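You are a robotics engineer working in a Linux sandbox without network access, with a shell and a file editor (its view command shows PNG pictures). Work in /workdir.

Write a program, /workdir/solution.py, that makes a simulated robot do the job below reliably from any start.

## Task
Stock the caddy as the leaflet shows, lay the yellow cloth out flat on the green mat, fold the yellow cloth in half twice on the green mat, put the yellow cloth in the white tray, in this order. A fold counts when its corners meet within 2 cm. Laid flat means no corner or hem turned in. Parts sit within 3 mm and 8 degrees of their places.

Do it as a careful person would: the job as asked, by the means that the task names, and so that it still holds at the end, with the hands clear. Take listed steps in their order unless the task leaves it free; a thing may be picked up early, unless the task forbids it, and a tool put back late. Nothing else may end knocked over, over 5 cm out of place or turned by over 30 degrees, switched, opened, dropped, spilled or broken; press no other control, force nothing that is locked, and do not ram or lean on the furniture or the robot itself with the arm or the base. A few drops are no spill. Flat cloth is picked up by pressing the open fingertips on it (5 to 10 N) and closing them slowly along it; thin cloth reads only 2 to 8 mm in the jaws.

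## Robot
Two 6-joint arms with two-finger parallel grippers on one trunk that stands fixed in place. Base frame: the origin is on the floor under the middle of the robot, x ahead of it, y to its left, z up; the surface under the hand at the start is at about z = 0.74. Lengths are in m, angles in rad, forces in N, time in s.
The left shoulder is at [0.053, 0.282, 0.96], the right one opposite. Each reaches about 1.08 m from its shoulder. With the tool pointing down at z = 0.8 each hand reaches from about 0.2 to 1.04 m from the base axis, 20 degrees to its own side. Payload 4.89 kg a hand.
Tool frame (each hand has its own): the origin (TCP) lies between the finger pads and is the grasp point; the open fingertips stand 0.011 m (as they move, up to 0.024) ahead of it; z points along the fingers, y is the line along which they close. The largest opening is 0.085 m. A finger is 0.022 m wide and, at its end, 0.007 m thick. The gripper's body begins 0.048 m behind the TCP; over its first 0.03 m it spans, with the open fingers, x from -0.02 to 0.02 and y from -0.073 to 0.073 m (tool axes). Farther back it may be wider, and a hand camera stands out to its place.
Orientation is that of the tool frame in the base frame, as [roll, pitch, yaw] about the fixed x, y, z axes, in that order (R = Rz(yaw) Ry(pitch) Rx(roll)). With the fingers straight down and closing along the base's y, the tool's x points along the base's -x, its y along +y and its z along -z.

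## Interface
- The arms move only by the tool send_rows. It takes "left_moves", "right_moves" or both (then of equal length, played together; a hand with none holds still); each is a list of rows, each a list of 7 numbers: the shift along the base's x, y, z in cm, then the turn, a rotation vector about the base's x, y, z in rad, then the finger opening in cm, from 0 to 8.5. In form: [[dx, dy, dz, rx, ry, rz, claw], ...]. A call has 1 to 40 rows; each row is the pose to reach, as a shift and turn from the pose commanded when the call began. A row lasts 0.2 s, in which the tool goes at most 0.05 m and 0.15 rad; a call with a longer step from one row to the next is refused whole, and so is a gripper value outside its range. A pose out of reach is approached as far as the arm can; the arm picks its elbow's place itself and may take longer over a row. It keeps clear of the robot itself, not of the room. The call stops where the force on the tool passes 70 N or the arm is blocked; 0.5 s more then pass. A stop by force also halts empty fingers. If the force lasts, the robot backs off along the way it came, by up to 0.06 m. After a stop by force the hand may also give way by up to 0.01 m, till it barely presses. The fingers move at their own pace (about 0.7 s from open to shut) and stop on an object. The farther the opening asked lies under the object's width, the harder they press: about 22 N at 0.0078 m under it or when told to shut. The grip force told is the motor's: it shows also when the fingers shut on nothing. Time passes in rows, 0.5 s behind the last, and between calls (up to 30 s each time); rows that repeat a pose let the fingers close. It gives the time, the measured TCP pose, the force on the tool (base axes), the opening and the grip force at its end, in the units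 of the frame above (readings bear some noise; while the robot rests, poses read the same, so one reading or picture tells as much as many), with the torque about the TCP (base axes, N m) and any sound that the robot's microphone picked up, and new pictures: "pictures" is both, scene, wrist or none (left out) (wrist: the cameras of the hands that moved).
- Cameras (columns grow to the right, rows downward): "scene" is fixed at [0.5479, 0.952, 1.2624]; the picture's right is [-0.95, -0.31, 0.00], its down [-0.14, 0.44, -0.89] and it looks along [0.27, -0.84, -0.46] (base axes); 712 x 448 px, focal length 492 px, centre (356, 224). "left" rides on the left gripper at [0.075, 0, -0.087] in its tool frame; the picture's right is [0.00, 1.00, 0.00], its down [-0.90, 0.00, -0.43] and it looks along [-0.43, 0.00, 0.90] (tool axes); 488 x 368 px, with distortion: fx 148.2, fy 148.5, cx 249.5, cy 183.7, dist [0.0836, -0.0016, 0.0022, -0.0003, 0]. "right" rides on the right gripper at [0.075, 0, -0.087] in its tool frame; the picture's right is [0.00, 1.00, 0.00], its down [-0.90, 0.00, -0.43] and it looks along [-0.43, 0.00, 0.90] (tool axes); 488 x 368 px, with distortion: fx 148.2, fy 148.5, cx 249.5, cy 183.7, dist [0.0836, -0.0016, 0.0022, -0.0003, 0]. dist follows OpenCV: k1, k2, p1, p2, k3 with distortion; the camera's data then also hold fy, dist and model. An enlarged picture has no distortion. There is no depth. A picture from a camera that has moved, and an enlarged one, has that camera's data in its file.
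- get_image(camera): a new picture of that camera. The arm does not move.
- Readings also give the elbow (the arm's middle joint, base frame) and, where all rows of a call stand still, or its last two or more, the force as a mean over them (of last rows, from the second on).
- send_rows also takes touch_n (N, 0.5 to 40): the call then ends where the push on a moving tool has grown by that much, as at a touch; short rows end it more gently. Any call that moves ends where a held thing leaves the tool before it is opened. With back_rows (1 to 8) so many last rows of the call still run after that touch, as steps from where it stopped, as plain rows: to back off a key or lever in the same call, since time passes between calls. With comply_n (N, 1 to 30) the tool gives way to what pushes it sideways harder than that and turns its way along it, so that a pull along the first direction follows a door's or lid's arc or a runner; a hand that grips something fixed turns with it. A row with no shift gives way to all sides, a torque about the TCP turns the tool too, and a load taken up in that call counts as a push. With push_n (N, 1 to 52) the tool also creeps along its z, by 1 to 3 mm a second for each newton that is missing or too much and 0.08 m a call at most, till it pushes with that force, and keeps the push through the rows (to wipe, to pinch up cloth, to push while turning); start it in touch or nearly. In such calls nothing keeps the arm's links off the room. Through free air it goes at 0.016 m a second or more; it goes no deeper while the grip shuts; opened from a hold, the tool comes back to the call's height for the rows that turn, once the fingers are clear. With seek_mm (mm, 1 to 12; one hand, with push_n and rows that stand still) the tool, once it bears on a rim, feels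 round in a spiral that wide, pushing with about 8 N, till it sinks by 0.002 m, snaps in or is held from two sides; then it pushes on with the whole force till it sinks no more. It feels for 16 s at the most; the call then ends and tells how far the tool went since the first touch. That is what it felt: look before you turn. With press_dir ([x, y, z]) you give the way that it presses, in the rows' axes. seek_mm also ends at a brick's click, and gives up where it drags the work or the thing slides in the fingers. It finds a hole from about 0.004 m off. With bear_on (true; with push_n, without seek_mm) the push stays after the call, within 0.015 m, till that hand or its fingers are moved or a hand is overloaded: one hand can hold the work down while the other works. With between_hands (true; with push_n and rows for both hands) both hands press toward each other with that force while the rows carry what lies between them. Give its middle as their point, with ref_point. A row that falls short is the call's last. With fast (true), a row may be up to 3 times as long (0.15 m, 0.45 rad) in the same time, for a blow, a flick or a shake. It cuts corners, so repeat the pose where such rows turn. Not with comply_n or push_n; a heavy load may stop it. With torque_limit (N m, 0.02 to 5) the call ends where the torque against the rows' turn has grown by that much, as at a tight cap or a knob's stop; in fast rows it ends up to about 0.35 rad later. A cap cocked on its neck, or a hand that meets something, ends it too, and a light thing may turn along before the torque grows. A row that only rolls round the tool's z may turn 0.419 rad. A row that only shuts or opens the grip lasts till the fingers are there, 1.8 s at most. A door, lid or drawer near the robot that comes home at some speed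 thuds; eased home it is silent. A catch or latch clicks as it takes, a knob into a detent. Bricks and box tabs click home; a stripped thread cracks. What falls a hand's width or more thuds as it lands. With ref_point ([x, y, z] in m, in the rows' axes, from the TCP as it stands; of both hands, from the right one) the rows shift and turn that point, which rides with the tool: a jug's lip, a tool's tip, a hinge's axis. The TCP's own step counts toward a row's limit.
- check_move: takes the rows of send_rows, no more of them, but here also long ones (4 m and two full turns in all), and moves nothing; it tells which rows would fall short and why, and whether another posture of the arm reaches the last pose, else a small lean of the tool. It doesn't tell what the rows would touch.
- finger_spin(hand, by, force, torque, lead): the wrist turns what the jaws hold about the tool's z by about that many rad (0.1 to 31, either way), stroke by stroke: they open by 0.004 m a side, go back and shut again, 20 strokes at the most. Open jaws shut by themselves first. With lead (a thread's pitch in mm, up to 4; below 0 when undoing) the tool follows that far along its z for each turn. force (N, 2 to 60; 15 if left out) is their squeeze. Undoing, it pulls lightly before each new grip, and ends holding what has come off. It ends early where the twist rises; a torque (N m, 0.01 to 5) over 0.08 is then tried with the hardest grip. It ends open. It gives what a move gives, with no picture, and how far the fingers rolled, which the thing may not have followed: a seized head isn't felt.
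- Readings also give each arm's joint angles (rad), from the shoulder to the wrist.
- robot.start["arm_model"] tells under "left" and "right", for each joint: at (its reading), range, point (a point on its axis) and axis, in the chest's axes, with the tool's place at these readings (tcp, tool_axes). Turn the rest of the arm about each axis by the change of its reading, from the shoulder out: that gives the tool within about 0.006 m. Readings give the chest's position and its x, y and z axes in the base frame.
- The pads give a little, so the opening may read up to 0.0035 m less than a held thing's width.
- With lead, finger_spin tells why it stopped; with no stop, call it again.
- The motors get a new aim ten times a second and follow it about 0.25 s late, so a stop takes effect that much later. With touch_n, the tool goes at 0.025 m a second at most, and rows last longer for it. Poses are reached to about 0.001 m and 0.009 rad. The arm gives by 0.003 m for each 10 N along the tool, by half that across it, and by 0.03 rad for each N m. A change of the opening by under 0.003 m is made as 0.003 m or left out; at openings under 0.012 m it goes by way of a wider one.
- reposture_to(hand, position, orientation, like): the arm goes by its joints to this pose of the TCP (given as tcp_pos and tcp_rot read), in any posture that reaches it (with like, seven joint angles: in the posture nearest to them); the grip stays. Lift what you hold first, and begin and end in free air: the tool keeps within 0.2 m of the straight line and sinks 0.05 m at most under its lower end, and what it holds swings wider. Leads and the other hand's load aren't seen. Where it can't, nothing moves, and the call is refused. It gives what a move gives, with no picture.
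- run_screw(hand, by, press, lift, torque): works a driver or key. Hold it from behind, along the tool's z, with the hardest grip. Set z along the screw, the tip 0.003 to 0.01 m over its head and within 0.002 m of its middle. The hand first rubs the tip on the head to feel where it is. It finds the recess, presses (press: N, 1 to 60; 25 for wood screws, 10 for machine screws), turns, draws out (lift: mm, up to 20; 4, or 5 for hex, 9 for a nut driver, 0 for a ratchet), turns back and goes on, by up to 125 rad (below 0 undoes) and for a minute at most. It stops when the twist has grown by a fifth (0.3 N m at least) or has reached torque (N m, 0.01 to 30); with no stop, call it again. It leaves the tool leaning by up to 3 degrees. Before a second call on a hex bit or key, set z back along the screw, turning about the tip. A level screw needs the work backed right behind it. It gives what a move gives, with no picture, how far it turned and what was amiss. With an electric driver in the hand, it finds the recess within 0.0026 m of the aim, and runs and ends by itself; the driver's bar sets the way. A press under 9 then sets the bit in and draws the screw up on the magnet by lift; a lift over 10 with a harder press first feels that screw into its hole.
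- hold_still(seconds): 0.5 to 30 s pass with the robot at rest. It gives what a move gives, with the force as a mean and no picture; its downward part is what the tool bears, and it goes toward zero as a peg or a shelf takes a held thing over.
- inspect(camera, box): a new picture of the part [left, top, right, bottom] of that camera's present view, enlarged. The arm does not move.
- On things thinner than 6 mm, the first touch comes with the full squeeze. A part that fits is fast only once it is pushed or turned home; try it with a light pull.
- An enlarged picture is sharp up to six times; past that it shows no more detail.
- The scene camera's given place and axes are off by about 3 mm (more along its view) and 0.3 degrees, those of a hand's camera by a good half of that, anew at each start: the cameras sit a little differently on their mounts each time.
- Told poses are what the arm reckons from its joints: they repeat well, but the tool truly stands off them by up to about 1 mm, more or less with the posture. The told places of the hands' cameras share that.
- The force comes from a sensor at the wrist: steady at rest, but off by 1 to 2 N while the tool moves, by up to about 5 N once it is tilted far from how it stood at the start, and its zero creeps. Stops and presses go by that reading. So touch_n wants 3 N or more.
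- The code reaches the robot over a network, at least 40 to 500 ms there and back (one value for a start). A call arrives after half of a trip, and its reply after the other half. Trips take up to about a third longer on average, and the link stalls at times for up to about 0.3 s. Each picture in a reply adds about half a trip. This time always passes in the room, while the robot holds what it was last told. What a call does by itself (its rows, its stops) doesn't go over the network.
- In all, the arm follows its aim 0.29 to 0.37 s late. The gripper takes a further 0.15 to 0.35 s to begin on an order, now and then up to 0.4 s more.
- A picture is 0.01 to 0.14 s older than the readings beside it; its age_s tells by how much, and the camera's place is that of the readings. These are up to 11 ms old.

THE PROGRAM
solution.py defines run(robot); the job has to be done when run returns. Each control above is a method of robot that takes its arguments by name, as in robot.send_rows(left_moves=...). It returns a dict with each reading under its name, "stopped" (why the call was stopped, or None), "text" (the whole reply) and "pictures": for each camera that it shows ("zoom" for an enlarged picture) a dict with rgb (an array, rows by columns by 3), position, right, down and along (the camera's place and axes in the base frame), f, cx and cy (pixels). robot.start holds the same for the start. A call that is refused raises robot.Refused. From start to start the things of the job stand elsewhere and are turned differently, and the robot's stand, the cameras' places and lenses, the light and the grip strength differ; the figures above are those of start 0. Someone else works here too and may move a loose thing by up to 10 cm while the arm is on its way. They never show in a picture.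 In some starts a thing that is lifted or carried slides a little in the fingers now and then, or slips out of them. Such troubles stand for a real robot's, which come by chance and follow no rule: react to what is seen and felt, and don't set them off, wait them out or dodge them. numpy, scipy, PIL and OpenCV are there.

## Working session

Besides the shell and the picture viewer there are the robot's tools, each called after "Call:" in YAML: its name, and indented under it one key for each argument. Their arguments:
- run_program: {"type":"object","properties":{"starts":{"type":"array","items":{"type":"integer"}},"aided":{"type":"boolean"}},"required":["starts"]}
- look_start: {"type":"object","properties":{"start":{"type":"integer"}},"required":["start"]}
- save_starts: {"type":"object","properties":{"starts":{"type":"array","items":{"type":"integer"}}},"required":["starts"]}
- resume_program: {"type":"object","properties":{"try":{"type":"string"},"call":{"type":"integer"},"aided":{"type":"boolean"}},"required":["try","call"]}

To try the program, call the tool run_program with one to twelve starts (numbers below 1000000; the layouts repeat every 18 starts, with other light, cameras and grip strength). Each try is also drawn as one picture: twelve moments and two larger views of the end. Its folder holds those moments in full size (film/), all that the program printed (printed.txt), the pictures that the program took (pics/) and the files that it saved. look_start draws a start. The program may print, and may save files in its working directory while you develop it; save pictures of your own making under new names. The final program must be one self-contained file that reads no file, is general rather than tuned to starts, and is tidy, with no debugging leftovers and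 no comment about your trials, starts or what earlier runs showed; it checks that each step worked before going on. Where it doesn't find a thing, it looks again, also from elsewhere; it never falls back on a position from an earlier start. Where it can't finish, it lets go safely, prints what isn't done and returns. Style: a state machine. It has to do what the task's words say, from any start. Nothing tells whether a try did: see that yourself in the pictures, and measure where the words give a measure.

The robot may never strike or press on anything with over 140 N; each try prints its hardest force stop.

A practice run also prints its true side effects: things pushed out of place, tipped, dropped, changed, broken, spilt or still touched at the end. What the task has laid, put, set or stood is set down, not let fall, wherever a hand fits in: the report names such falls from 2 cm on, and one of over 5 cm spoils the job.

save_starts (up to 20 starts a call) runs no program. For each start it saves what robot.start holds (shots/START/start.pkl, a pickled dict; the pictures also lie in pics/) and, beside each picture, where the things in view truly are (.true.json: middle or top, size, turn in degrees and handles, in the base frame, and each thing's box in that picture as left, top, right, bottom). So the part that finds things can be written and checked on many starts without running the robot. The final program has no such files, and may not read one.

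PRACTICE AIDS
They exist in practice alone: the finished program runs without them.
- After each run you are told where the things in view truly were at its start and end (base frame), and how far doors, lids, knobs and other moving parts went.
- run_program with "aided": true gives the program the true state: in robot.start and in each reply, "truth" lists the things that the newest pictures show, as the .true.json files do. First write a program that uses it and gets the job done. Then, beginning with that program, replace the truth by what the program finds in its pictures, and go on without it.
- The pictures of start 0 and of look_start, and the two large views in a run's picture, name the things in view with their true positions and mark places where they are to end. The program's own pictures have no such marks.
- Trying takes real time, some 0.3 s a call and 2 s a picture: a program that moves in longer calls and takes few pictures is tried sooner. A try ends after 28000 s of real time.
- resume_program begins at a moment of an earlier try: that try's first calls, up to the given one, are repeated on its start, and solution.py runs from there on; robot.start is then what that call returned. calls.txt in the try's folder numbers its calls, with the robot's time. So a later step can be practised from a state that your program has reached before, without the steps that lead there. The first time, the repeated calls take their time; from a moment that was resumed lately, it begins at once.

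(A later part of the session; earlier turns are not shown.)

View /workdir/tmp/m.png

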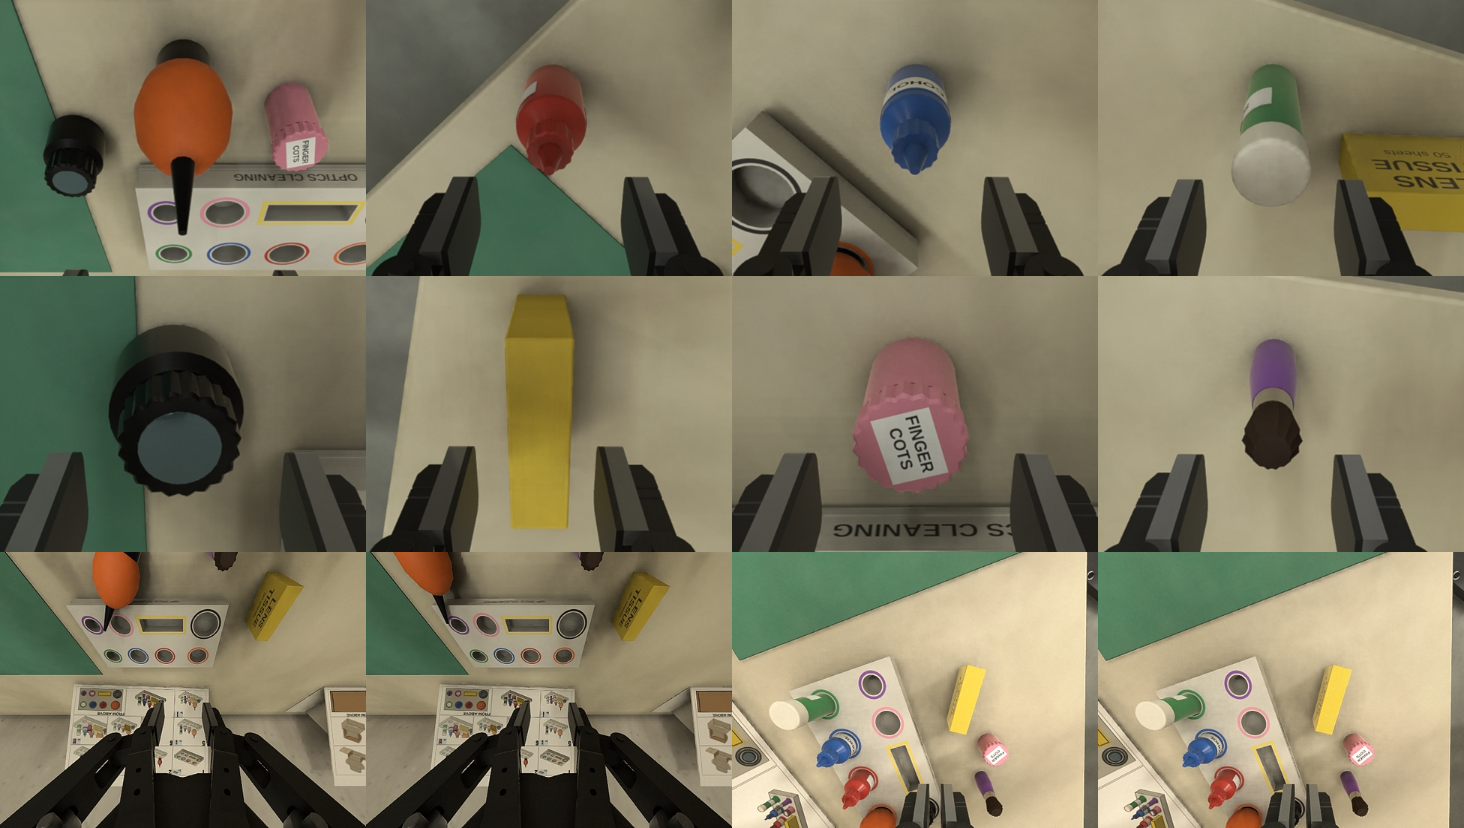

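```bash
cd /workdir && ls && ls src tmp | head -150 && wc -l src/*.py
```

```text
build.py
dev.py
lg.sh
mont.py
pics
runs
shots
sm.py
solution.py
src
start0
t1.py
t2.py
t3.py
t4.py
tmp
zl.py
zr.py
zs.py
zz.py
src:
base.py
base0.py
cl3.py
cl4.py
cl5.py
cloth.py
clv.py
colour.py
drive.py
exp1.py
exp10.py
exp11.py
exp12.py
exp13.py
exp14.py
exp15.py
exp16.py
exp17.py
exp18.py
exp19.py
exp2.py
exp20.py
exp21.py
exp22.py
exp3.py
exp4.py
exp5.py
exp6.py
exp7.py
exp8.py
exp9.py
f2.py
hands.py
items.py
keys.py
res.py
sight.py
st.py
stock.py

tmp:
lib.py
m.png
m1.png
prof.py
sheet0.png
sheet1.png
sheet2.png
sub.py
t1.py
t10.py
t2.py
t3.py
t4.py
t5.py
t6.py
t7.py
t8.py
t9.py
   299 src/base.py
    80 src/base0.py
   239 src/cl3.py
   233 src/cl4.py
   259 src/cl5.py
   383 src/cloth.py
    48 src/clv.py
    36 src/colour.py
    16 src/drive.py
    25 src/exp1.py
    22 src/exp10.py
    28 src/exp11.py
    30 src/exp12.py
    44 src/exp13.py
    35 src/exp14.py
    37 src/exp15.py
    41 src/exp16.py
    31 src/exp17.py
    30 src/exp18.py
    21 src/exp19.py
    93 src/exp2.py
    24 src/exp20.py
    12 src/exp21.py
    11 src/exp22.py
   213 src/exp3.py
    24 src/exp4.py
    29 src/exp5.py
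    51 src/exp6.py
    16 src/exp7.py
    24 src/exp8.py
    49 src/exp9.py
    23 src/f2.py
   166 src/hands.py
   173 src/items.py
     1 src/keys.py
    12 src/res.py
   133 src/sight.py
     1 src/st.py
   219 src/stock.py
  3211 total
```

```bash
cd /workdir && cat src/base.py src/colour.py
```

```text
import copy
import math
import pickle, time  #dbg

import cv2
import numpy as np
from scipy import ndimage, optimize
from scipy.spatial.transform import Rotation

HANDS = ("left", "right")
SIDES = {"left": 1, "right": -1}
TABLE_Z = 0.74
OPEN = 0.085
TIP = 0.0235            # the fingertips stand this far ahead of the TCP when nearly shut
CAMERA_IN_TOOL = np.array([0.075, 0.0, -0.087])
UP = np.array([0.0, 0.0, 1.0])
QUARTER = math.pi / 2


_log = open("log.txt", "w")  #dbg
def log(*a):  #dbg
    with np.printoptions(precision=4, suppress=True, linewidth=200):  #dbg
        print(*[round(float(x), 4) if isinstance(x, (float, np.floating)) else x for x in a], file=_log, flush=True)  #dbg
class Failure(Exception):
    """A step could not be done."""


# ---------------------------------------------------------------- geometry

def vec(*values):
    return np.array(values, float)


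def at(xy, z):
    return vec(xy[0], xy[1], z)


def length(v):
    return float(np.linalg.norm(v))


def unit(v):
    return np.asarray(v, float) / max(length(v), 1e-9)


def heading(angle):
    return vec(math.cos(angle), math.sin(angle))


def bearing(v):
    return math.atan2(v[1], v[0])


def across(v):
    return vec(-v[1], v[0])


def wrap(angle, period=2 * math.pi):
    return (angle + period / 2) % period - period / 2


def turn(rotvec):
    return Rotation.from_rotvec(np.asarray(rotvec, float)).as_matrix()


def turn_between(a, b):
    return Rotation.from_matrix(b @ a.T).as_rotvec()


def tool(yaw=0.0, pitch=0.0):
    """Fingers down, closing across the heading `yaw` and leaning toward it by `pitch`."""
    return turn([0, 0, yaw]) @ turn([0, -pitch, 0]) @ np.diag([-1.0, 1.0, -1.0])


def leaned(rot, toward, angle):
    """The orientation `rot` with its fingers swung toward a level direction."""
    return turn(angle * unit(vec(toward[1], -toward[0], 0))) @ rot


def fingertip(opening):
    """How far the fingertips stand ahead of the TCP at an opening."""
    return 0.024 - 0.057 + math.sqrt(0.057 ** 2 - (opening / 2 - 0.007) ** 2)


def finger_hull(opening):
    """Points on one finger and its links, in the tool frame."""
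    half, tip = opening / 2, fingertip(opening)
    side = [(half, tip, 0.011), (half + 0.007, tip, 0.011), (half + 0.013, tip - 0.008, 0.011),
            (half + 0.014, tip - 0.02, 0.011), (half + 0.016, tip - 0.036, 0.014), (half + 0.03, tip - 0.044, 0.008),
            (half + 0.031, tip - 0.054, 0.008), (0.067, -0.068, 0.008), (half + 0.004, tip - 0.042, 0.02)]
    return np.array([(s * x, y, z) for y, z, x in side for s in (-1, 0, 1)])


def hand_hull(opening):
    """Points on the fingers, the palm, the box beside it and the camera, in the tool frame."""
    finger = finger_hull(opening)
    boxes = [box_points((-0.02, -0.035), (0.02, 0.035), -0.048), box_points((-0.035, -0.015), (0.035, 0.015), -0.062),
             box_points((-0.058, -0.017), (-0.04, 0.017), -0.078), box_points((0.062, -0.014), (0.09, 0.014), -0.078),
             box_points((0.08, -0.014), (0.099, 0.014), -0.1)]
    return np.vstack([finger, finger * (1, -1, 1), *boxes])


# ---------------------------------------------------------------- pictures

class View:
    """A picture with its camera's geometry."""

    def __init__(self, picture):
        self.rgb = picture.get("rgb")
        self.position = vec(*picture["position"])
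        self.axes = np.array([picture["right"], picture["down"], picture["along"]], float)
        self.focal = vec(picture["f"], picture.get("fy", picture["f"]))
        self.centre = vec(picture["cx"], picture["cy"])
        self.dist = picture.get("dist")

    def pixels(self, points):
        local = (np.asarray(points, float) - self.position) @ self.axes.T
        xy = local[..., :2] / np.maximum(local[..., 2:], 1e-3)
        if self.dist is not None:
            k1, k2, p1, p2 = self.dist[:4]
            xy = np.clip(xy, -3, 3)
            x, y = xy[..., 0], xy[..., 1]
            r2 = x * x + y * y
            gain = 1 + k1 * r2 + k2 * r2 * r2
            xy = np.stack([x * gain + 2 * p1 * x * y + p2 * (r2 + 2 * x * x),
                           y * gain + p1 * (r2 + 2 * y * y) + 2 * p2 * x * y], -1)
        return xy * self.focal + self.centre - 0.5

    def rays(self, pixels):
        xy = (np.asarray(pixels, float) + 0.5 - self.centre) / self.focal
        if self.dist is not None:
            xy = cv2.undistortPoints(xy.reshape(-1, 1, 2), np.eye(3), vec(*self.dist)).reshape(xy.shape)
        return np.concatenate([xy, np.ones_like(xy[..., :1])], -1) @ self.axes

    def on_level(self, pixels, z):
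        rays = self.rays(pixels)
        return self.position + rays * ((z - self.position[2]) / np.minimum(rays[..., 2:], -1e-3))

    def sample(self, points, layer=None):
        """The picture, or a layer drawn from it, at a grid of points; zero where they lie outside it."""
        uv = self.pixels(points).astype(np.float32)
        return cv2.remap(self.rgb if layer is None else layer, uv[..., 0], uv[..., 1], cv2.INTER_LINEAR)

    def shifted(self, error):
        """This view from a camera that is off by a shift and a turn, both in its own axes."""
        view = copy.copy(self)
        view.position, view.axes = self.position + error[:3] @ self.axes, turn(error[3:]).T @ self.axes
        return view


class Chart:
    """A picture redrawn as a plan of one level: rows run along x, columns along y."""

    def __init__(self, view, low, high, z, cell=0.001):
        self.view, self.low, self.cell, self.z = view, vec(*low), cell, z
        xs, ys = (np.arange(a, b, cell) for a, b in zip(low, high))
        self.points = np.stack([*np.meshgrid(xs, ys, indexing="ij"), np.full((len(xs), len(ys)), z)], -1)
        self.rgb = view.sample(self.points)

    def outline(self, mask):
        """The outer edge of the largest patch of `mask`, as points of the base frame."""
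        contours, _ = cv2.findContours(mask.astype(np.uint8), cv2.RETR_EXTERNAL, cv2.CHAIN_APPROX_NONE)
        if not contours:
            return None
        return self.low + max(contours, key=cv2.contourArea)[:, 0, ::-1] * self.cell


# ---------------------------------------------------------------- the robot

class Rig:
    """The robot, moved by absolute poses."""

    UPPER_ARM, FOREARM, WRIST_SIDE, WRIST_LINK, WRIST_TO_TCP = 0.425, 0.392, 0.134, 0.1, 0.242

    def __init__(self, robot):
        self.robot = robot
        self.last = robot.start
        self.grip = {h: min(OPEN, self.width(h)) for h in HANDS}
        chest = vec(*robot.start["chest position"])
        self.shoulder = {h: chest + robot.start["arm_model"][h]["point"][0] for h in HANDS}
        self.ranges = {h: np.delete(robot.start["arm_model"][h]["range"], 2, 0) for h in HANDS}
        self.lens = {h: View(robot.start["pictures"][h]) for h in HANDS}
        self.mount = {h: self.lens[h].axes @ self.rot(h) for h in HANDS}
        self.error = {h: np.zeros(6) for h in HANDS}
        self.palette = {h: Palette(self.lens[h], SIDES[h]) for h in HANDS}
        self.scene = View(robot.start["pictures"]["scene"])  #dbg
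        self.calls, self.truth = 0, robot.start.get("truth")  #dbg

    def pos(self, hand):
        return vec(*self.last[hand + "_tcp_pos"])

    def rot(self, hand):
        return Rotation.from_euler("xyz", self.last[hand + "_tcp_rot"]).as_matrix()

    def width(self, hand):
        return self.last[hand + "_grip_width"]

    def force(self, hand):
        return vec(*self.last[hand + "_contact_force"])

    def joints(self, hand, pos, rot):
        """The six joint angles for a pose, in the posture that the arm starts in; None out of reach."""
        side = -SIDES[hand]
        centre = pos - self.WRIST_TO_TCP * rot[:, 2] - self.shoulder[hand]
        swing = bearing(centre) - math.asin(side * self.WRIST_SIDE / max(length(centre[:2]), 0.15))
        ahead, normal = at(heading(swing), 0), at(across(heading(swing)), 0)
        link = unit(np.cross(rot[:, 2], normal))
        wrist = centre - self.WRIST_LINK * link - side * self.WRIST_SIDE * normal
        a, b, span = self.UPPER_ARM, self.FOREARM, length(wrist)
        if not 0.1 < span < a + b - 0.008:
            return None
        elbow = math.acos((span ** 2 - a * a - b * b) / (2 * a * b))
        lift = math.atan2(wrist @ ahead, wrist[2]) - math.atan2(b * math.sin(elbow), a + b * math.cos(elbow))
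        return vec(swing, lift, elbow, lift + elbow + math.atan2(link[2], link @ ahead),
                   math.acos(side * rot[:, 2] @ normal), math.atan2(rot[:, 1] @ link, -rot[:, 0] @ link))

    def reaches(self, hand, pos, rot):
        angles = self.joints(hand, pos, rot)
        low, high = self.ranges[hand].T
        return angles is not None and bool(np.all((angles > low + 0.05) & (angles < high - 0.05)))

    def within_reach(self, hand, pos, rot):
        """The orientation nearest to `rot`, leaning outward, in which the hand reaches `pos`."""
        outward = (pos - self.shoulder[hand])[:2]
        for angle in np.arange(0, 1.0, 0.02):
            if self.reaches(hand, pos, leaned(rot, outward, angle)):
                return leaned(rot, outward, angle)
        return rot

    def move(self, step=0.045, swing=0.13, grip_step=1.0, hold=0, **options):
        """Takes left= and right= lists of (position, orientation, opening); None keeps a value."""
        ways = {h: options.pop(h) for h in HANDS if h in options}
        now = {h: (self.pos(h), self.rot(h), self.grip[h]) for h in ways}
        base = dict(now)
        path = {h: [] for h in ways}
        for goals in zip(*ways.values()):
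            goal = {h: tuple(a if b is None else b for a, b in zip(now[h], g)) for h, g in zip(ways, goals)}
            spin = {h: turn_between(now[h][1], goal[h][1]) for h in ways}
            count = max(1, *(math.ceil(max(length(goal[h][0] - now[h][0]) / step, length(spin[h]) / swing,
                                           abs(goal[h][2] - now[h][2]) / grip_step) - 1e-6) for h in ways))
            for h in ways:
                (p, r, g), (p1, _, g1) = now[h], goal[h]
                path[h] += [(p + t * (p1 - p), turn(t * spin[h]) @ r, g + t * (g1 - g))
                            for t in np.arange(1, count + 1) / count]
            now = goal
        for h in ways:
            path[h] += path[h][-1:] * hold
        for first in range(0, len(path[next(iter(ways))]), 40):
            rows = {}
            for h in ways:
                part = path[h][first:first + 40]
                rows[h + "_moves"] = [[*map(float, 100 * (p - base[h][0])), *map(float, turn_between(base[h][1], r)),
                                       float(np.clip(100 * g, 0, 100 * OPEN))] for p, r, g in part]
                base[h], self.grip[h] = part[-1], part[-1][2]
            self.last = self.robot.send_rows(**rows, **options)
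            self.note(ways)  #dbg
            if self.last["stopped"]:
                break
        return self.last["stopped"]

    def note(self, hands):  #dbg
        self.calls += 1; L = self.last  #dbg
        extra = [l[:150] for l in L["text"].split("\n") if not l.startswith(("left_", "right_", "chest", "time", "left joints", "right joints"))]  #dbg
        log(f"  #{self.calls} t={L['time']}", *[f"{h[0]}:{L[h+'_tcp_pos']} F{L[h+'_contact_force']} w{L[h+'_grip_width']} g{L[h+'_finger_force']}" for h in hands], *extra)  #dbg
    def camera(self, hand, pos=None, rot=None):
        """The hand's camera, without a picture, at the present or a given pose."""
        pos, rot = (self.pos(hand), self.rot(hand)) if pos is None else (pos, rot)
        lens, axes = self.lens[hand], self.mount[hand] @ rot.T
        return View(dict(position=pos + rot @ CAMERA_IN_TOOL, right=axes[0], down=axes[1], along=axes[2],
                         f=lens.focal[0], fy=lens.focal[1], cx=lens.centre[0], cy=lens.centre[1], dist=lens.dist))

    def zoom(self, camera, points, tag=""):
        """An enlarged picture that holds the given points, with its pixels sorted by colour."""
        view = self.scene if camera == "scene" else self.camera(camera)
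        size = vec(*(self.scene if camera == "scene" else self.lens[camera]).rgb.shape[1::-1])
        uv = np.clip(view.pixels(points).reshape(-1, 2), 0, size)
        middle = (uv.min(0) + uv.max(0)) / 2
        half = size / 2 * np.clip((np.ptp(uv, axis=0) / size).max(), 1 / 6, 1)
        middle = np.clip(middle, half, size - half)
        reply = self.robot.inspect(camera=camera, box=[int(round(v)) for v in (*(middle - half), *(middle + half))])
        self.calls += 1; self.truth = reply.get("truth")  #dbg
        pickle.dump(dict(pic=reply["pictures"]["zoom"], truth=self.truth, camera=camera, error=self.error.get(camera), last={k: v for k, v in self.last.items() if k not in ("pictures", "truth")}), open(f"z{self.calls:03d}_{tag}.pkl", "wb"))  #dbg
        log(f"  #{self.calls} zoom {camera} {tag}")  #dbg
        if camera == "scene": return None  #dbg
        view = View(reply["pictures"]["zoom"]).shifted(self.error[camera])
        view.clear = np.ones(view.rgb.shape[:2], np.float32)
        for side in (1, -1):
            finger = finger_hull(self.width(camera)) * (1.15, side, 1)
            outline = view.pixels(self.pos(camera) + finger[finger[:, 2] > -0.06] @ self.rot(camera).T)
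            cv2.fillConvexPoly(view.clear, cv2.convexHull(np.int32(outline)), 0)
        view.clear = cv2.erode(view.clear, np.ones((7, 7)))
        view.shares = {name: share * view.clear for name, share in self.palette[camera].shares(view.rgb).items()}
        return view


def box_points(low, high, *levels):
    return np.array([(x, y, z) for x in (low[0], high[0]) for y in (low[1], high[1]) for z in levels])
def true_thing(rig, name):  #dbg
    return next((t for t in rig.truth or [] if t["name"] == name), None)  #dbg


# ---------------------------------------------------------------- colours

class Palette:
    """Sorts a camera's pixels by their tint against the bare bench. Gloss may wash a tint out."""

    # log red/green, log blue/green, log brightness; palest part of the tint; spread of the hue, of the brightness
    TINTS = {
        "bench": (0.0, 0.01, -0.2, 1, 0.06, 0.35), "floor": (-0.08, 0.12, -0.7, 0.3, 0.07, 0.3),
        "white": (-0.05, 0.1, 0.27, 0.8, 0.05, 0.1), "black": (-0.01, 0.03, -1.8, 1, 0.13, 0.45),
        "mat": (-0.47, -0.06, -0.45, 0.6, 0.045, 0.35), "green": (-0.62, -0.36, -0.75, 0.38, 0.055, 0.45),
        "orange": (0.65, -0.6, -0.6, 0.5, 0.09, 0.5), "red": (0.92, -0.05, -0.85, 0.5, 0.07, 0.5),
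        "blue": (-0.52, 0.66, -0.75, 0.45, 0.09, 0.5), "yellow": (0.07, -0.82, -0.4, 0.4, 0.07, 0.5),
        "pink": (0.38, 0.18, -0.45, 0.6, 0.06, 0.4), "purple": (0.35, 0.68, -0.8, 0.4, 0.06, 0.45),
    }

    def __init__(self, view, side):
        ys = sorted((0.2 * side, 0.55 * side))
        pixels = Chart(view, (0.66, ys[0]), (1.0, ys[1]), TABLE_Z, 0.003).rgb.reshape(-1, 3)
        self.bench = np.median(pixels[pixels.min(1) > 45], 0).astype(np.float32)

    def tint(self, rgb):
        shade = np.log((rgb.astype(np.float32) + 8) / (self.bench + 8))
        return np.stack([shade[..., 0] - shade[..., 1], shade[..., 2] - shade[..., 1], shade.mean(-1)], -1)

    def shares(self, rgb):
        """For each colour, how likely each pixel is to be of it."""
        red, blue, light = cv2.split(self.tint(rgb))
        odds = {}
        for name, (r, b, level, palest, hue_spread, spread) in self.TINTS.items():
            part = np.clip((red * r + blue * b) / (r * r + b * b), palest, 1.1)
            miss = ((red - part * r) ** 2 + (blue - part * b) ** 2) / hue_spread ** 2 + ((light - level) / spread) ** 2
            odds[name] = np.exp(-0.5 * miss)
        total = sum(odds.values()) + 1e-6
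        return {name: value / total for name, value in odds.items()}
```

```bash
cd /workdir && cat src/items.py src/stock.py
```

```text
# ---------------------------------------------------------------- the things to stock

CIRCLE = np.array([heading(a) for a in np.arange(24) * math.pi / 12])
PACK = np.array([(3.5, 1), (-3.5, 1), (-3.5, -1), (3.5, -1)])
CADDY_Z, POCKET_Z = 0.768, 0.748
CADDY_HALF = vec(0.065, 0.1225)


class Item:
    """One thing of the set. Its shape is a stack of bands, (colours, height, radius, height, radius, ...) in mm.

    A band with the colour "any" may look like anything, as labels and shaded white do.
    """

    def __init__(self, name, colour, pocket, grip, width, bands, section=CIRCLE):
        self.name, self.colour, self.section = name, colour, section
        self.pocket, self.grip, self.width = vec(*pocket) / 1000, grip / 1000, width / 1000
        self.bands = [(band[0].split(), vec(*band[1:]).reshape(-1, 2) / 1000) for band in bands]
        self.profile = np.vstack([profile for _, profile in self.bands])
        self.height, self.radius = self.profile.max(0)
        self.round = section is CIRCLE
        self.foot, self.yaw, self.stocked = None, 0.0, False

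    def rings(self, profile, foot, yaw):
        points = np.array([[(*(r * p), z) for p in self.section] for z, r in profile])
        return foot + points @ turn(yaw * UP).T

    def posts(self, foot=None, yaw=None):
        """Upright cylinders (x, y, radius, top) that enclose it."""
        foot, yaw = (self.foot, self.yaw) if foot is None else (foot, yaw)
        if not self.round:
            return [(*(foot[:2] + s * heading(yaw)), 0.0115, foot[2] + self.height)
                    for s in np.linspace(-0.029, 0.029, 7)]
        levels = np.linspace(0.01, self.height, 12)
        return [(*foot[:2], r, foot[2] + z) for z, r in zip(levels, np.interp(levels - 0.003, *self.profile.T))]

    def search(self, views, others):
        """The place on the bench that looks most like it in all the views, and how well it does."""
        grid = np.stack(np.meshgrid(np.arange(0.54, 1.04, 0.004), np.arange(-0.2, 0.74, 0.004), indexing="ij"), -1)
        probes = [vec(*(0.65 * r * offset), TABLE_Z + z)
                  for colours, profile in self.bands if colours == [self.colour]
                  for z, r in (profile[0] * 0.7 + profile[1] * 0.3, profile[-1])
                  for offset in CIRCLE[::8]]
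        points = np.dstack([grid, np.zeros(grid.shape[:2])])
        hits, seen = sum(view.sample(points + probe, np.dstack([view.shares[self.colour], view.clear]))
                         for view in views for probe in probes).transpose(2, 0, 1)
        score = cv2.GaussianBlur(hits / np.maximum(seen, 1.8 * len(probes)), (0, 0), 1)
        for other in others:
            score[np.linalg.norm(grid - other.foot[:2], axis=-1) < other.radius + self.radius + 0.004] = 0
        best = np.unravel_index(score.argmax(), score.shape)
        return at(grid[best], TABLE_Z), float(score[best])

    def match(self, view, foot, yaw):
        """How well its drawn shape covers pixels of its colours: as a sum, and as a share of its telling parts."""
        uv = [view.pixels(self.rings(profile, foot, yaw)).reshape(-1, 2) for _, profile in self.bands]
        size = vec(*view.rgb.shape[1::-1])
        low = np.clip(np.floor(np.vstack(uv).min(0)) - 2, 0, size - 2).astype(int)
        high = np.clip(np.ceil(np.vstack(uv).max(0)) + 3, low + 1, size).astype(int)
        window = np.s_[low[1]:high[1], low[0]:high[0]]
        agree, telling = np.zeros((2, *(high - low)[::-1]), np.float32)
        for (colours, _), points in zip(self.bands, uv):
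            fine = np.zeros(3 * (high - low)[::-1], np.uint8)
            cv2.fillConvexPoly(fine, cv2.convexHull(np.int32(((points - low) * 3 + 1) * 16)), 255, shift=4)
            band = cv2.resize(fine, tuple(high - low), interpolation=cv2.INTER_AREA) / np.float32(255)
            agree += band * (sum(view.shares[c][window] for c in colours if c != "any") - agree)
            telling += band * (("any" not in colours) - telling)
        hits, area = float((agree * telling).sum()), float((view.clear[window] * telling).sum())
        return (float(agree.sum()) + hits - area) / 2, (hits + 20) / (area + 20)

    def fit(self, view, foot, yaw):
        """Refines its place from one view; gives the foot, the yaw and the share of agreeing pixels."""
        def pose(step):
            return foot + at(step[:2], 0) / 1000, yaw + (0 if self.round else step[2] / 30)

        if not self.round:
            yaw = max(yaw + np.arange(0, math.pi, 0.13), key=lambda a: self.match(view, foot, a)[0])
        count = 2 if self.round else 3
        step = optimize.minimize(lambda s: -self.match(view, *pose(s))[0], np.zeros(count), method="Nelder-Mead",
                                 options=dict(initial_simplex=np.vstack([np.zeros(count), 4 * np.eye(count)]),
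                                              xatol=0.05, fatol=np.inf, maxfev=150)).x
        return *pose(step), self.match(view, *pose(step))[1]


def cleaning_set():
    """The set in the leaflet's order; pockets are given from the caddy's middle, with x ahead."""
    def dropper(name, colour, y):
        return Item(name, colour, (32.1, y), 32, 32, [
            (colour, 0, 16, 14, 16), (colour + " any", 14, 16, 37, 16), (colour, 37, 16, 49, 16, 60, 8),
            (colour, 61, 9.5, 75, 9.5), (colour, 75, 4.5, 90, 1.8)])

    return [
        Item("air blower", "orange", (32.1, 84.4), 37, 52, [
            ("black", 0, 17, 20, 17), ("orange", 20, 17, 32, 23.5, 48, 26, 64, 23, 78, 14.5, 86, 6),
            ("black", 86, 6, 125, 2)]),
        dropper("acetone dropper", "red", 14.6),
        dropper("alcohol dropper", "blue", -42.1),
        Item("swab tube", "green", (32.1, -95.8), 40, 25, [
            ("green", 0, 12.5, 38, 12.5), ("green any", 38, 12.5, 58, 12.5), ("green", 58, 12.5, 80, 12.5),
            ("white any", 80, 13.5, 95, 13.5)]),
        Item("inspection loupe", "black", (-32.1, 91.3), 30, 32.5, [
            ("black", 0, 20, 26, 20, 29, 16.3), ("black", 29, 16.3, 46, 16.3), ("black any", 46, 12, 46, 12)]),
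        Item("lens tissue pack", "yellow", (-32.1, 17.6), 34, 20, [("yellow", 0, 10, 62, 10)], PACK),
        Item("finger cot tub", "pink", (-32.1, -52.1), 30, 32, [
            ("pink", 0, 15, 40, 15), ("pink", 40, 16, 50, 16), ("pink any", 50, 13, 50, 13)]),
        Item("lens brush", "purple", (-32.1, -99.8), 29, 21, [
            ("purple", 0, 9, 3, 10.5, 25, 10.5, 53, 8), ("any", 53, 7.7, 66, 7.7),
            ("black", 66, 7.7, 82, 10, 90, 6)]),
    ]


class Caddy:
    """Found by the coloured rings round its pockets."""

    def __init__(self, items, palette):
        self.items, self.palette = items, palette
        self.middle, self.yaw = None, 0.0

    def pocket(self, item):
        return at(self.middle, CADDY_Z) + turn(self.yaw * UP) @ at(item.pocket, 0)

    def corners(self, margin):
        return box_points(self.middle - CADDY_HALF - margin, self.middle + CADDY_HALF + margin, CADDY_Z)

    def responses(self, chart):
        """For each item, how much each place of the chart looks like the middle of its ring."""
        tint = self.palette.tint(chart.rgb)
        reach = int(0.05 / chart.cell)
        x, y = np.mgrid[-reach:reach + 1, -reach:reach + 1] * chart.cell
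        for item in (item for item in self.items if not item.stocked):
            outside = np.hypot(x, y) - item.bands[0][1][:2, 1].max()
            if not item.round:
                cos, sin = heading(self.yaw)
                outside = np.maximum(abs(x * cos + y * sin) - 0.01, abs(y * cos - x * sin) - 0.035)
            ring, beside = (np.exp(-0.5 * ((outside - gap) / 0.0006) ** 2) for gap in (0.0041, 0.0068))
            inside = np.exp(-0.5 * ((outside - 0.0018) / 0.0004) ** 2)
            kernel = ring / ring.sum() - 0.5 * (beside / beside.sum() + inside / inside.sum())
            colour, white = (vec(*Palette.TINTS[name][:3]) * (1, 1, 0.5) for name in (item.colour, "white"))
            nearness = -np.linalg.norm(tint * (1, 1, 0.5) - colour, axis=-1) / length(white - colour)
            yield item, cv2.filter2D(np.float32(nearness), -1, np.float32(kernel))

    def search(self, view):
        chart = Chart(view, (0.62, -0.02), (1.14, 0.7), CADDY_Z, 0.0015)
        maps = [(item, cv2.dilate(response, np.ones((3, 3)))) for item, response in self.responses(chart)]
        best = 0
        for yaw in np.arange(-0.6, 0.6, 0.025):
            shifts = [np.rint((turn(yaw * UP)[:2, :2] @ item.pocket) / chart.cell).astype(int) for item, _ in maps]
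            total = sum(np.roll(response, -shift, (0, 1)) for (_, response), shift in zip(maps, shifts))
            if total.max() > best:
                best, self.yaw = total.max(), yaw
                self.middle = chart.points[np.unravel_index(total.argmax(), total.shape)][:2]

    def rings(self, view):
        """The middles of the rings that show clearly near where they are expected."""
        chart = Chart(view, self.middle - CADDY_HALF - 0.03, self.middle + CADDY_HALF + 0.03, CADDY_Z, 0.0005)
        found = {}
        for item, response in self.responses(chart):
            response[np.linalg.norm(chart.points - self.pocket(item), axis=-1) > 0.007] = 0
            peak = np.maximum(response - 0.7 * response.max(), 0)
            log('   ring', item.colour, response.max()) if LOUD else 0  #dbg
            if response.max() > 0.24:
                found[item] = np.tensordot(peak, chart.points, 2) / peak.sum()
        return found

    def settle(self, rings):
        """Moves the caddy's pose onto measured rings."""
        seen, drawn = np.array([p[:2] for p in rings.values()]), np.array([item.pocket for item in rings])
        if len(rings) > 2:
            a, b = drawn - drawn.mean(0), seen - seen.mean(0)
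            self.yaw = math.atan2(np.sum(a[:, 0] * b[:, 1] - a[:, 1] * b[:, 0]), np.sum(a * b))
        self.middle = seen.mean(0) - turn(self.yaw * UP)[:2, :2] @ drawn.mean(0)
LOUD = False  #dbg


class Stocking:
    """The states in which the left hand stocks the caddy. Each one returns the next."""

    TRAVEL_Z = 0.93         # the TCP's height for passing over everything
    CARRY_Z = 0.882         # the same for the foot of a carried thing

    def __init__(self, rig):
        self.rig = rig
        self.items = cleaning_set()
        self.caddy = Caddy(self.items, rig.palette["left"])
        self.yaw = self.pitch = 0.0
        self.item = self.plan = None
        self.calibrated = self.surveyed = False

    def go(self, pos, yaw=None, pitch=None, opening=None, **options):
        """Moves the TCP in a line, turning by way of the front, where the wrist is free."""
        rig, start = self.rig, self.rig.pos("left")
        yaw, pitch = self.yaw if yaw is None else yaw, self.pitch if pitch is None else pitch
        count = max(1, math.ceil(abs(yaw - self.yaw) / 0.8))
        way = []
        for t in np.arange(1, count + 1) / count:
            place = start + t * (pos - start)
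            rot = tool(self.yaw + t * (yaw - self.yaw), self.pitch + t * (pitch - self.pitch))
            way.append((place, rig.within_reach("left", place, rot), opening))
        self.yaw, self.pitch = yaw, pitch
        stop = rig.move(left=way, **options)
        if stop and "touch_n" not in options:
            raise Failure(stop)
        return stop

    def rise(self, opening=None):
        pos = self.rig.pos("left")
        if pos[2] < self.TRAVEL_Z - 0.01:
            self.go(at(pos, self.TRAVEL_Z), opening=opening)

    def clearance(self, tcps, rots, opening, beside):
        """For each pose of the hand, its least distance from all but the thing `beside`."""
        points = tcps[:, None] + np.einsum("nij,kj->nki", rots, hand_hull(opening))
        posts = np.array([post for item in self.items if item is not beside and item.foot is not None
                          for post in item.posts()] or [(0, 0, 0, 0)])
        outside = np.linalg.norm(points[:, :, None, :2] - posts[:, :2], axis=-1) - posts[:, 2]
        above = points[:, :, None, 2] - posts[:, 3]
        gaps = np.where(above > 0, np.hypot(np.maximum(outside, 0), above), outside).min((1, 2))
        local = (points[..., :2] - self.caddy.middle) @ turn(self.caddy.yaw * UP)[:2, :2]
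        over_caddy = (abs(local) < CADDY_HALF + 0.004).all(-1)
        floor = (points[..., 2] - np.where(over_caddy, CADDY_Z, TABLE_Z)).min(1)
        return np.minimum(gaps, 3 * floor)

    def grip_point(self, item, foot, rot):
        """Where the TCP is when the hand, turned as `rot`, holds the item standing at `foot`."""
        dip = 0.011 * abs(rot[2, 0])
        reach = fingertip(item.width) - 0.008
        return foot + (item.grip + dip + 0.008 * -rot[2, 2]) * UP - reach * rot[:, 2]

    def plan_grip(self, item):
        """The pitch, and the yaws for taking and for putting, that leave the hand the most room."""
        goal = at(self.caddy.pocket(item), POCKET_Z)
        ends = [(item.foot, item.yaw, 0.014, self.yaw), (goal, self.caddy.yaw + math.pi / 2, 0.008, 0.0)]
        plans = []
        tall = item.height - item.grip > 0.065      # its top has to pass beside the palm
        for pitch in (0.52, -0.52) if tall else (0, 0.15, -0.15, 0.3, -0.3, 0.45, -0.45):
            choices = []
            for foot, along, play, _ in ends:
                yaws = np.arange(-2.7, 2.71, 0.15) if item.round else wrap(along + vec(0, math.pi))
                rots = np.array([tool(yaw, pitch) for yaw in yaws])
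                tcps = np.array([self.grip_point(item, foot, rot) for rot in rots])
                gaps = np.minimum(self.clearance(tcps, rots, item.width + play, item), 0.012)
                fits = [self.rig.reaches("left", p, r) and self.rig.reaches("left", p + 0.06 * UP, r)
                        for p, r in zip(tcps, rots)]
                choices.append((yaws, np.where(fits, gaps, -1)))
            (take, take_gaps), (put, put_gaps) = choices
            gaps = np.minimum.outer(take_gaps, put_gaps)
            worth = (gaps + 0.2 * np.add.outer(take_gaps, put_gaps) - 0.005 * abs(pitch)
                     - 0.0005 * (abs(np.subtract.outer(take, put)) + abs(take)[:, None]))
            i, j = np.unravel_index(worth.argmax(), worth.shape)
            plans.append((worth[i, j], gaps[i, j], pitch, take[i], put[j]))
        _, gap, *plan = max(plans)
        log('PLAN', item.name, gap, np.array(plan))  #dbg
        self.gap = gap  #dbg
        if gap < -0.001:
            raise Failure(f"no room to handle the {item.name}")
        return plan

    def calibrate(self):
        """Finds how the hand's camera sits on its mount, from the caddy's rings seen at three yaws."""
        rig, caddy = self.rig, self.caddy
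        sights = []
        for yaw in (0.0, 1.4, -1.4):
            self.go(at(caddy.middle - (0.05, 0), self.TRAVEL_Z), yaw, 0.0, OPEN, hold=1)
            view = rig.zoom("left", caddy.corners(0.005), "calib")
            sights += [(view, item, view.pixels(point)) for item, point in caddy.rings(view).items()]
        if len(sights) < 12:
            raise Failure("the caddy's rings don't show")

        def misfit(x):
            caddy.middle, caddy.yaw = x[6:8], x[8]
            misses = [(view.shifted(x[:6]).on_level(pixel, CADDY_Z) - caddy.pocket(item))[:2] / 0.0003
                      for view, item, pixel in sights]
            return np.concatenate([*misses, x[:3] / 0.002, x[3:6] / 0.004])

        best = optimize.least_squares(misfit, vec(*np.zeros(6), *caddy.middle, caddy.yaw), x_scale=0.001, loss="soft_l1")
        log('CALIB', len(sights), best.x * 1000, np.abs(misfit(best.x)).max())  #dbg
        rig.error["left"], caddy.middle, caddy.yaw = best.x[:6], best.x[6:8], best.x[8]
        self.calibrated = True

    def survey(self):
        """Looks over the bench from three places for the caddy and all that isn't in it yet."""
        rig, views = self.rig, []
        self.rise()
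        for x, y in ((0.72, 0.12), (0.7, 0.52), (0.86, 0.33)):
            self.go(vec(x, y, 1.02), 0.0, 0.0, OPEN, hold=1)
            views.append(rig.zoom("left", box_points((0.6, y - 0.27), (1.0, y + 0.27), TABLE_Z), "survey"))
        if not self.calibrated:
            self.caddy.search(views[-1])
        found = [item for item in self.items if item.stocked]
        for item in sorted(self.items, key=lambda item: item.colour == "black"):
            if not item.stocked:
                foot, score = item.search(views, found)
                nearest = min(views, key=lambda view: length(view.position - foot))
                item.foot, item.yaw, share = item.fit(nearest, foot, item.yaw)
                log('FOUND', item.name, score, share, off(rig, item))  #dbg
                found.append(item)
        if not self.calibrated:
            self.calibrate()
        self.surveyed = True
        return self.locate

    def locate(self):
        """Measures the next thing from above."""
        rig = self.rig
        item = self.item = next((item for item in self.items if not item.stocked), None)
        if item is None:
            return self.inspect
        yaw = self.plan_grip(item)[1]
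        self.rise()
        aside = 0.1 * item.round * across(heading(yaw))       # shows its side; the jaws centre it that way
        self.go(at(item.foot[:2] + 0.07 * heading(yaw) + aside, self.TRAVEL_Z), yaw, 0.0, OPEN, hold=1)
        if not self.surveyed:
            view = rig.zoom("left", box_points(item.foot - 0.2, item.foot + 0.2, TABLE_Z), "around")
            for other in self.items:
                if not other.stocked and 0.08 < length((other.foot - view.position)[:2]) < 0.25:
                    share = other.match(view, other.foot, other.yaw)[1]
                    log('  near', other.name, share)  #dbg
                    if share < 0.3:
                        return self.survey
        self.surveyed = False
        view = rig.zoom("left", box_points(item.foot - 0.05, item.foot + 0.05, TABLE_Z + item.height / 2), "top")
        expected = item.foot
        item.foot, item.yaw, share = item.fit(view, item.foot, item.yaw)
        log('TOP', item.name, share, off(rig, item))  #dbg
        if share < 0.45 or length(item.foot - expected) > 0.02:
            raise Failure(f"the {item.name} isn't where it was")
        return self.take

    def take(self):
        rig, item = self.rig, self.item
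        pitch, yaw, _ = self.plan = self.plan_grip(item)
        grip = self.grip_point(item, item.foot, tool(yaw, pitch))
        opening = item.width + 0.014
        self.go(at(grip, 0.905), yaw, pitch, opening)
        self.go(at(grip, TABLE_Z + item.height + 0.04), hold=1)
        view = rig.zoom("left", box_points(item.foot - 0.035, item.foot + 0.035, TABLE_Z, TABLE_Z + item.height), "pre")
        foot, _, share = item.fit(view, item.foot, item.yaw)
        log('PRE', share, (foot - item.foot) * 1000)  #dbg
        if share < 0.45 or length(foot - item.foot) > 0.005:
            raise Failure(f"the {item.name} has moved")
        if self.go(grip, touch_n=6, hold=1):
            raise Failure(f"something is in the way at the {item.name}")
        rig.move(left=[(None, None, item.width - 0.012)], hold=2)
        log('GRIP', rig.width("left"))  #dbg
        if abs(rig.width("left") - item.width) > 0.008:
            raise Failure(f"missed the {item.name}")
        return self.put

    def put(self):
        rig, item, caddy = self.rig, self.item, self.caddy
        pitch, _, yaw = self.plan
        lift = self.CARRY_Z - TABLE_Z

        def holding(z):
            return self.grip_point(item, at(caddy.pocket(item), z), tool(yaw, pitch))

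        def foot_z():
            return rig.pos("left")[2] - holding(0)[2]

        self.go(rig.pos("left") + lift * UP, step=0.03)
        self.go(holding(self.CARRY_Z), yaw, step=0.035, hold=1)
        rings = caddy.rings(rig.zoom("left", caddy.corners(0), "rings"))
        before = caddy.pocket(item)  #dbg
        if rings:
            caddy.settle(rings)
        log('RINGS', len(rings), (caddy.pocket(item) - before) * 1000, caddy.yaw)  #dbg
        if not item.round:
            yaw += wrap(caddy.yaw + math.pi / 2 - yaw, math.pi)
        self.go(holding(CADDY_Z + 0.06), yaw)
        self.go(holding(CADDY_Z + 0.012), step=0.025, hold=1)
        rig.zoom("left", box_points(caddy.pocket(item) - 0.035, caddy.pocket(item) + 0.035, CADDY_Z, CADDY_Z + 0.06), "hover"); log('HOVER', true_thing(rig, item.name), caddy.pocket(item))  #dbg
        self.go(holding(POCKET_Z - 0.003), step=0.003, touch_n=5)
        log('DOWN', foot_z(), rig.force('left'))  #dbg
        if foot_z() > POCKET_Z + 0.008:
            rig.move(left=[(None, None, None)], hold=4, push_n=9, seek_mm=5, press_dir=[0, 0, -1])
            log('SEEK', foot_z(), (rig.pos('left') - holding(foot_z())) * 1000)  #dbg
        if foot_z() > POCKET_Z + 0.012:
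            raise Failure(f"the {item.name} doesn't go into its pocket")
        rig.move(left=[(None, None, item.width + 0.008)], hold=1)
        item.foot, item.yaw, item.stocked = at(caddy.pocket(item), POCKET_Z), caddy.yaw + math.pi / 2, True
        self.rise()
        return self.locate

    def inspect(self):
        self.go(at(self.caddy.middle - (0.05, 0), 1.0), 0.0, 0.0, OPEN, hold=1)
        view = self.rig.zoom("left", self.caddy.corners(0.04), "stocked")
        for item in self.items:
            log('CHECK', item.name, item.match(view, item.foot, item.yaw)[1], off(self.rig, item), true_thing(self.rig, item.name))  #dbg
def off(rig, item):  #dbg
    t = true_thing(rig, item.name)  #dbg
    return None if t is None else (np.round((item.foot[:2] - t['centre'][:2]) * 1000, 1), None if item.round else round(wrap(math.degrees(item.yaw) - t['yaw'], 180), 1))  #dbg
```

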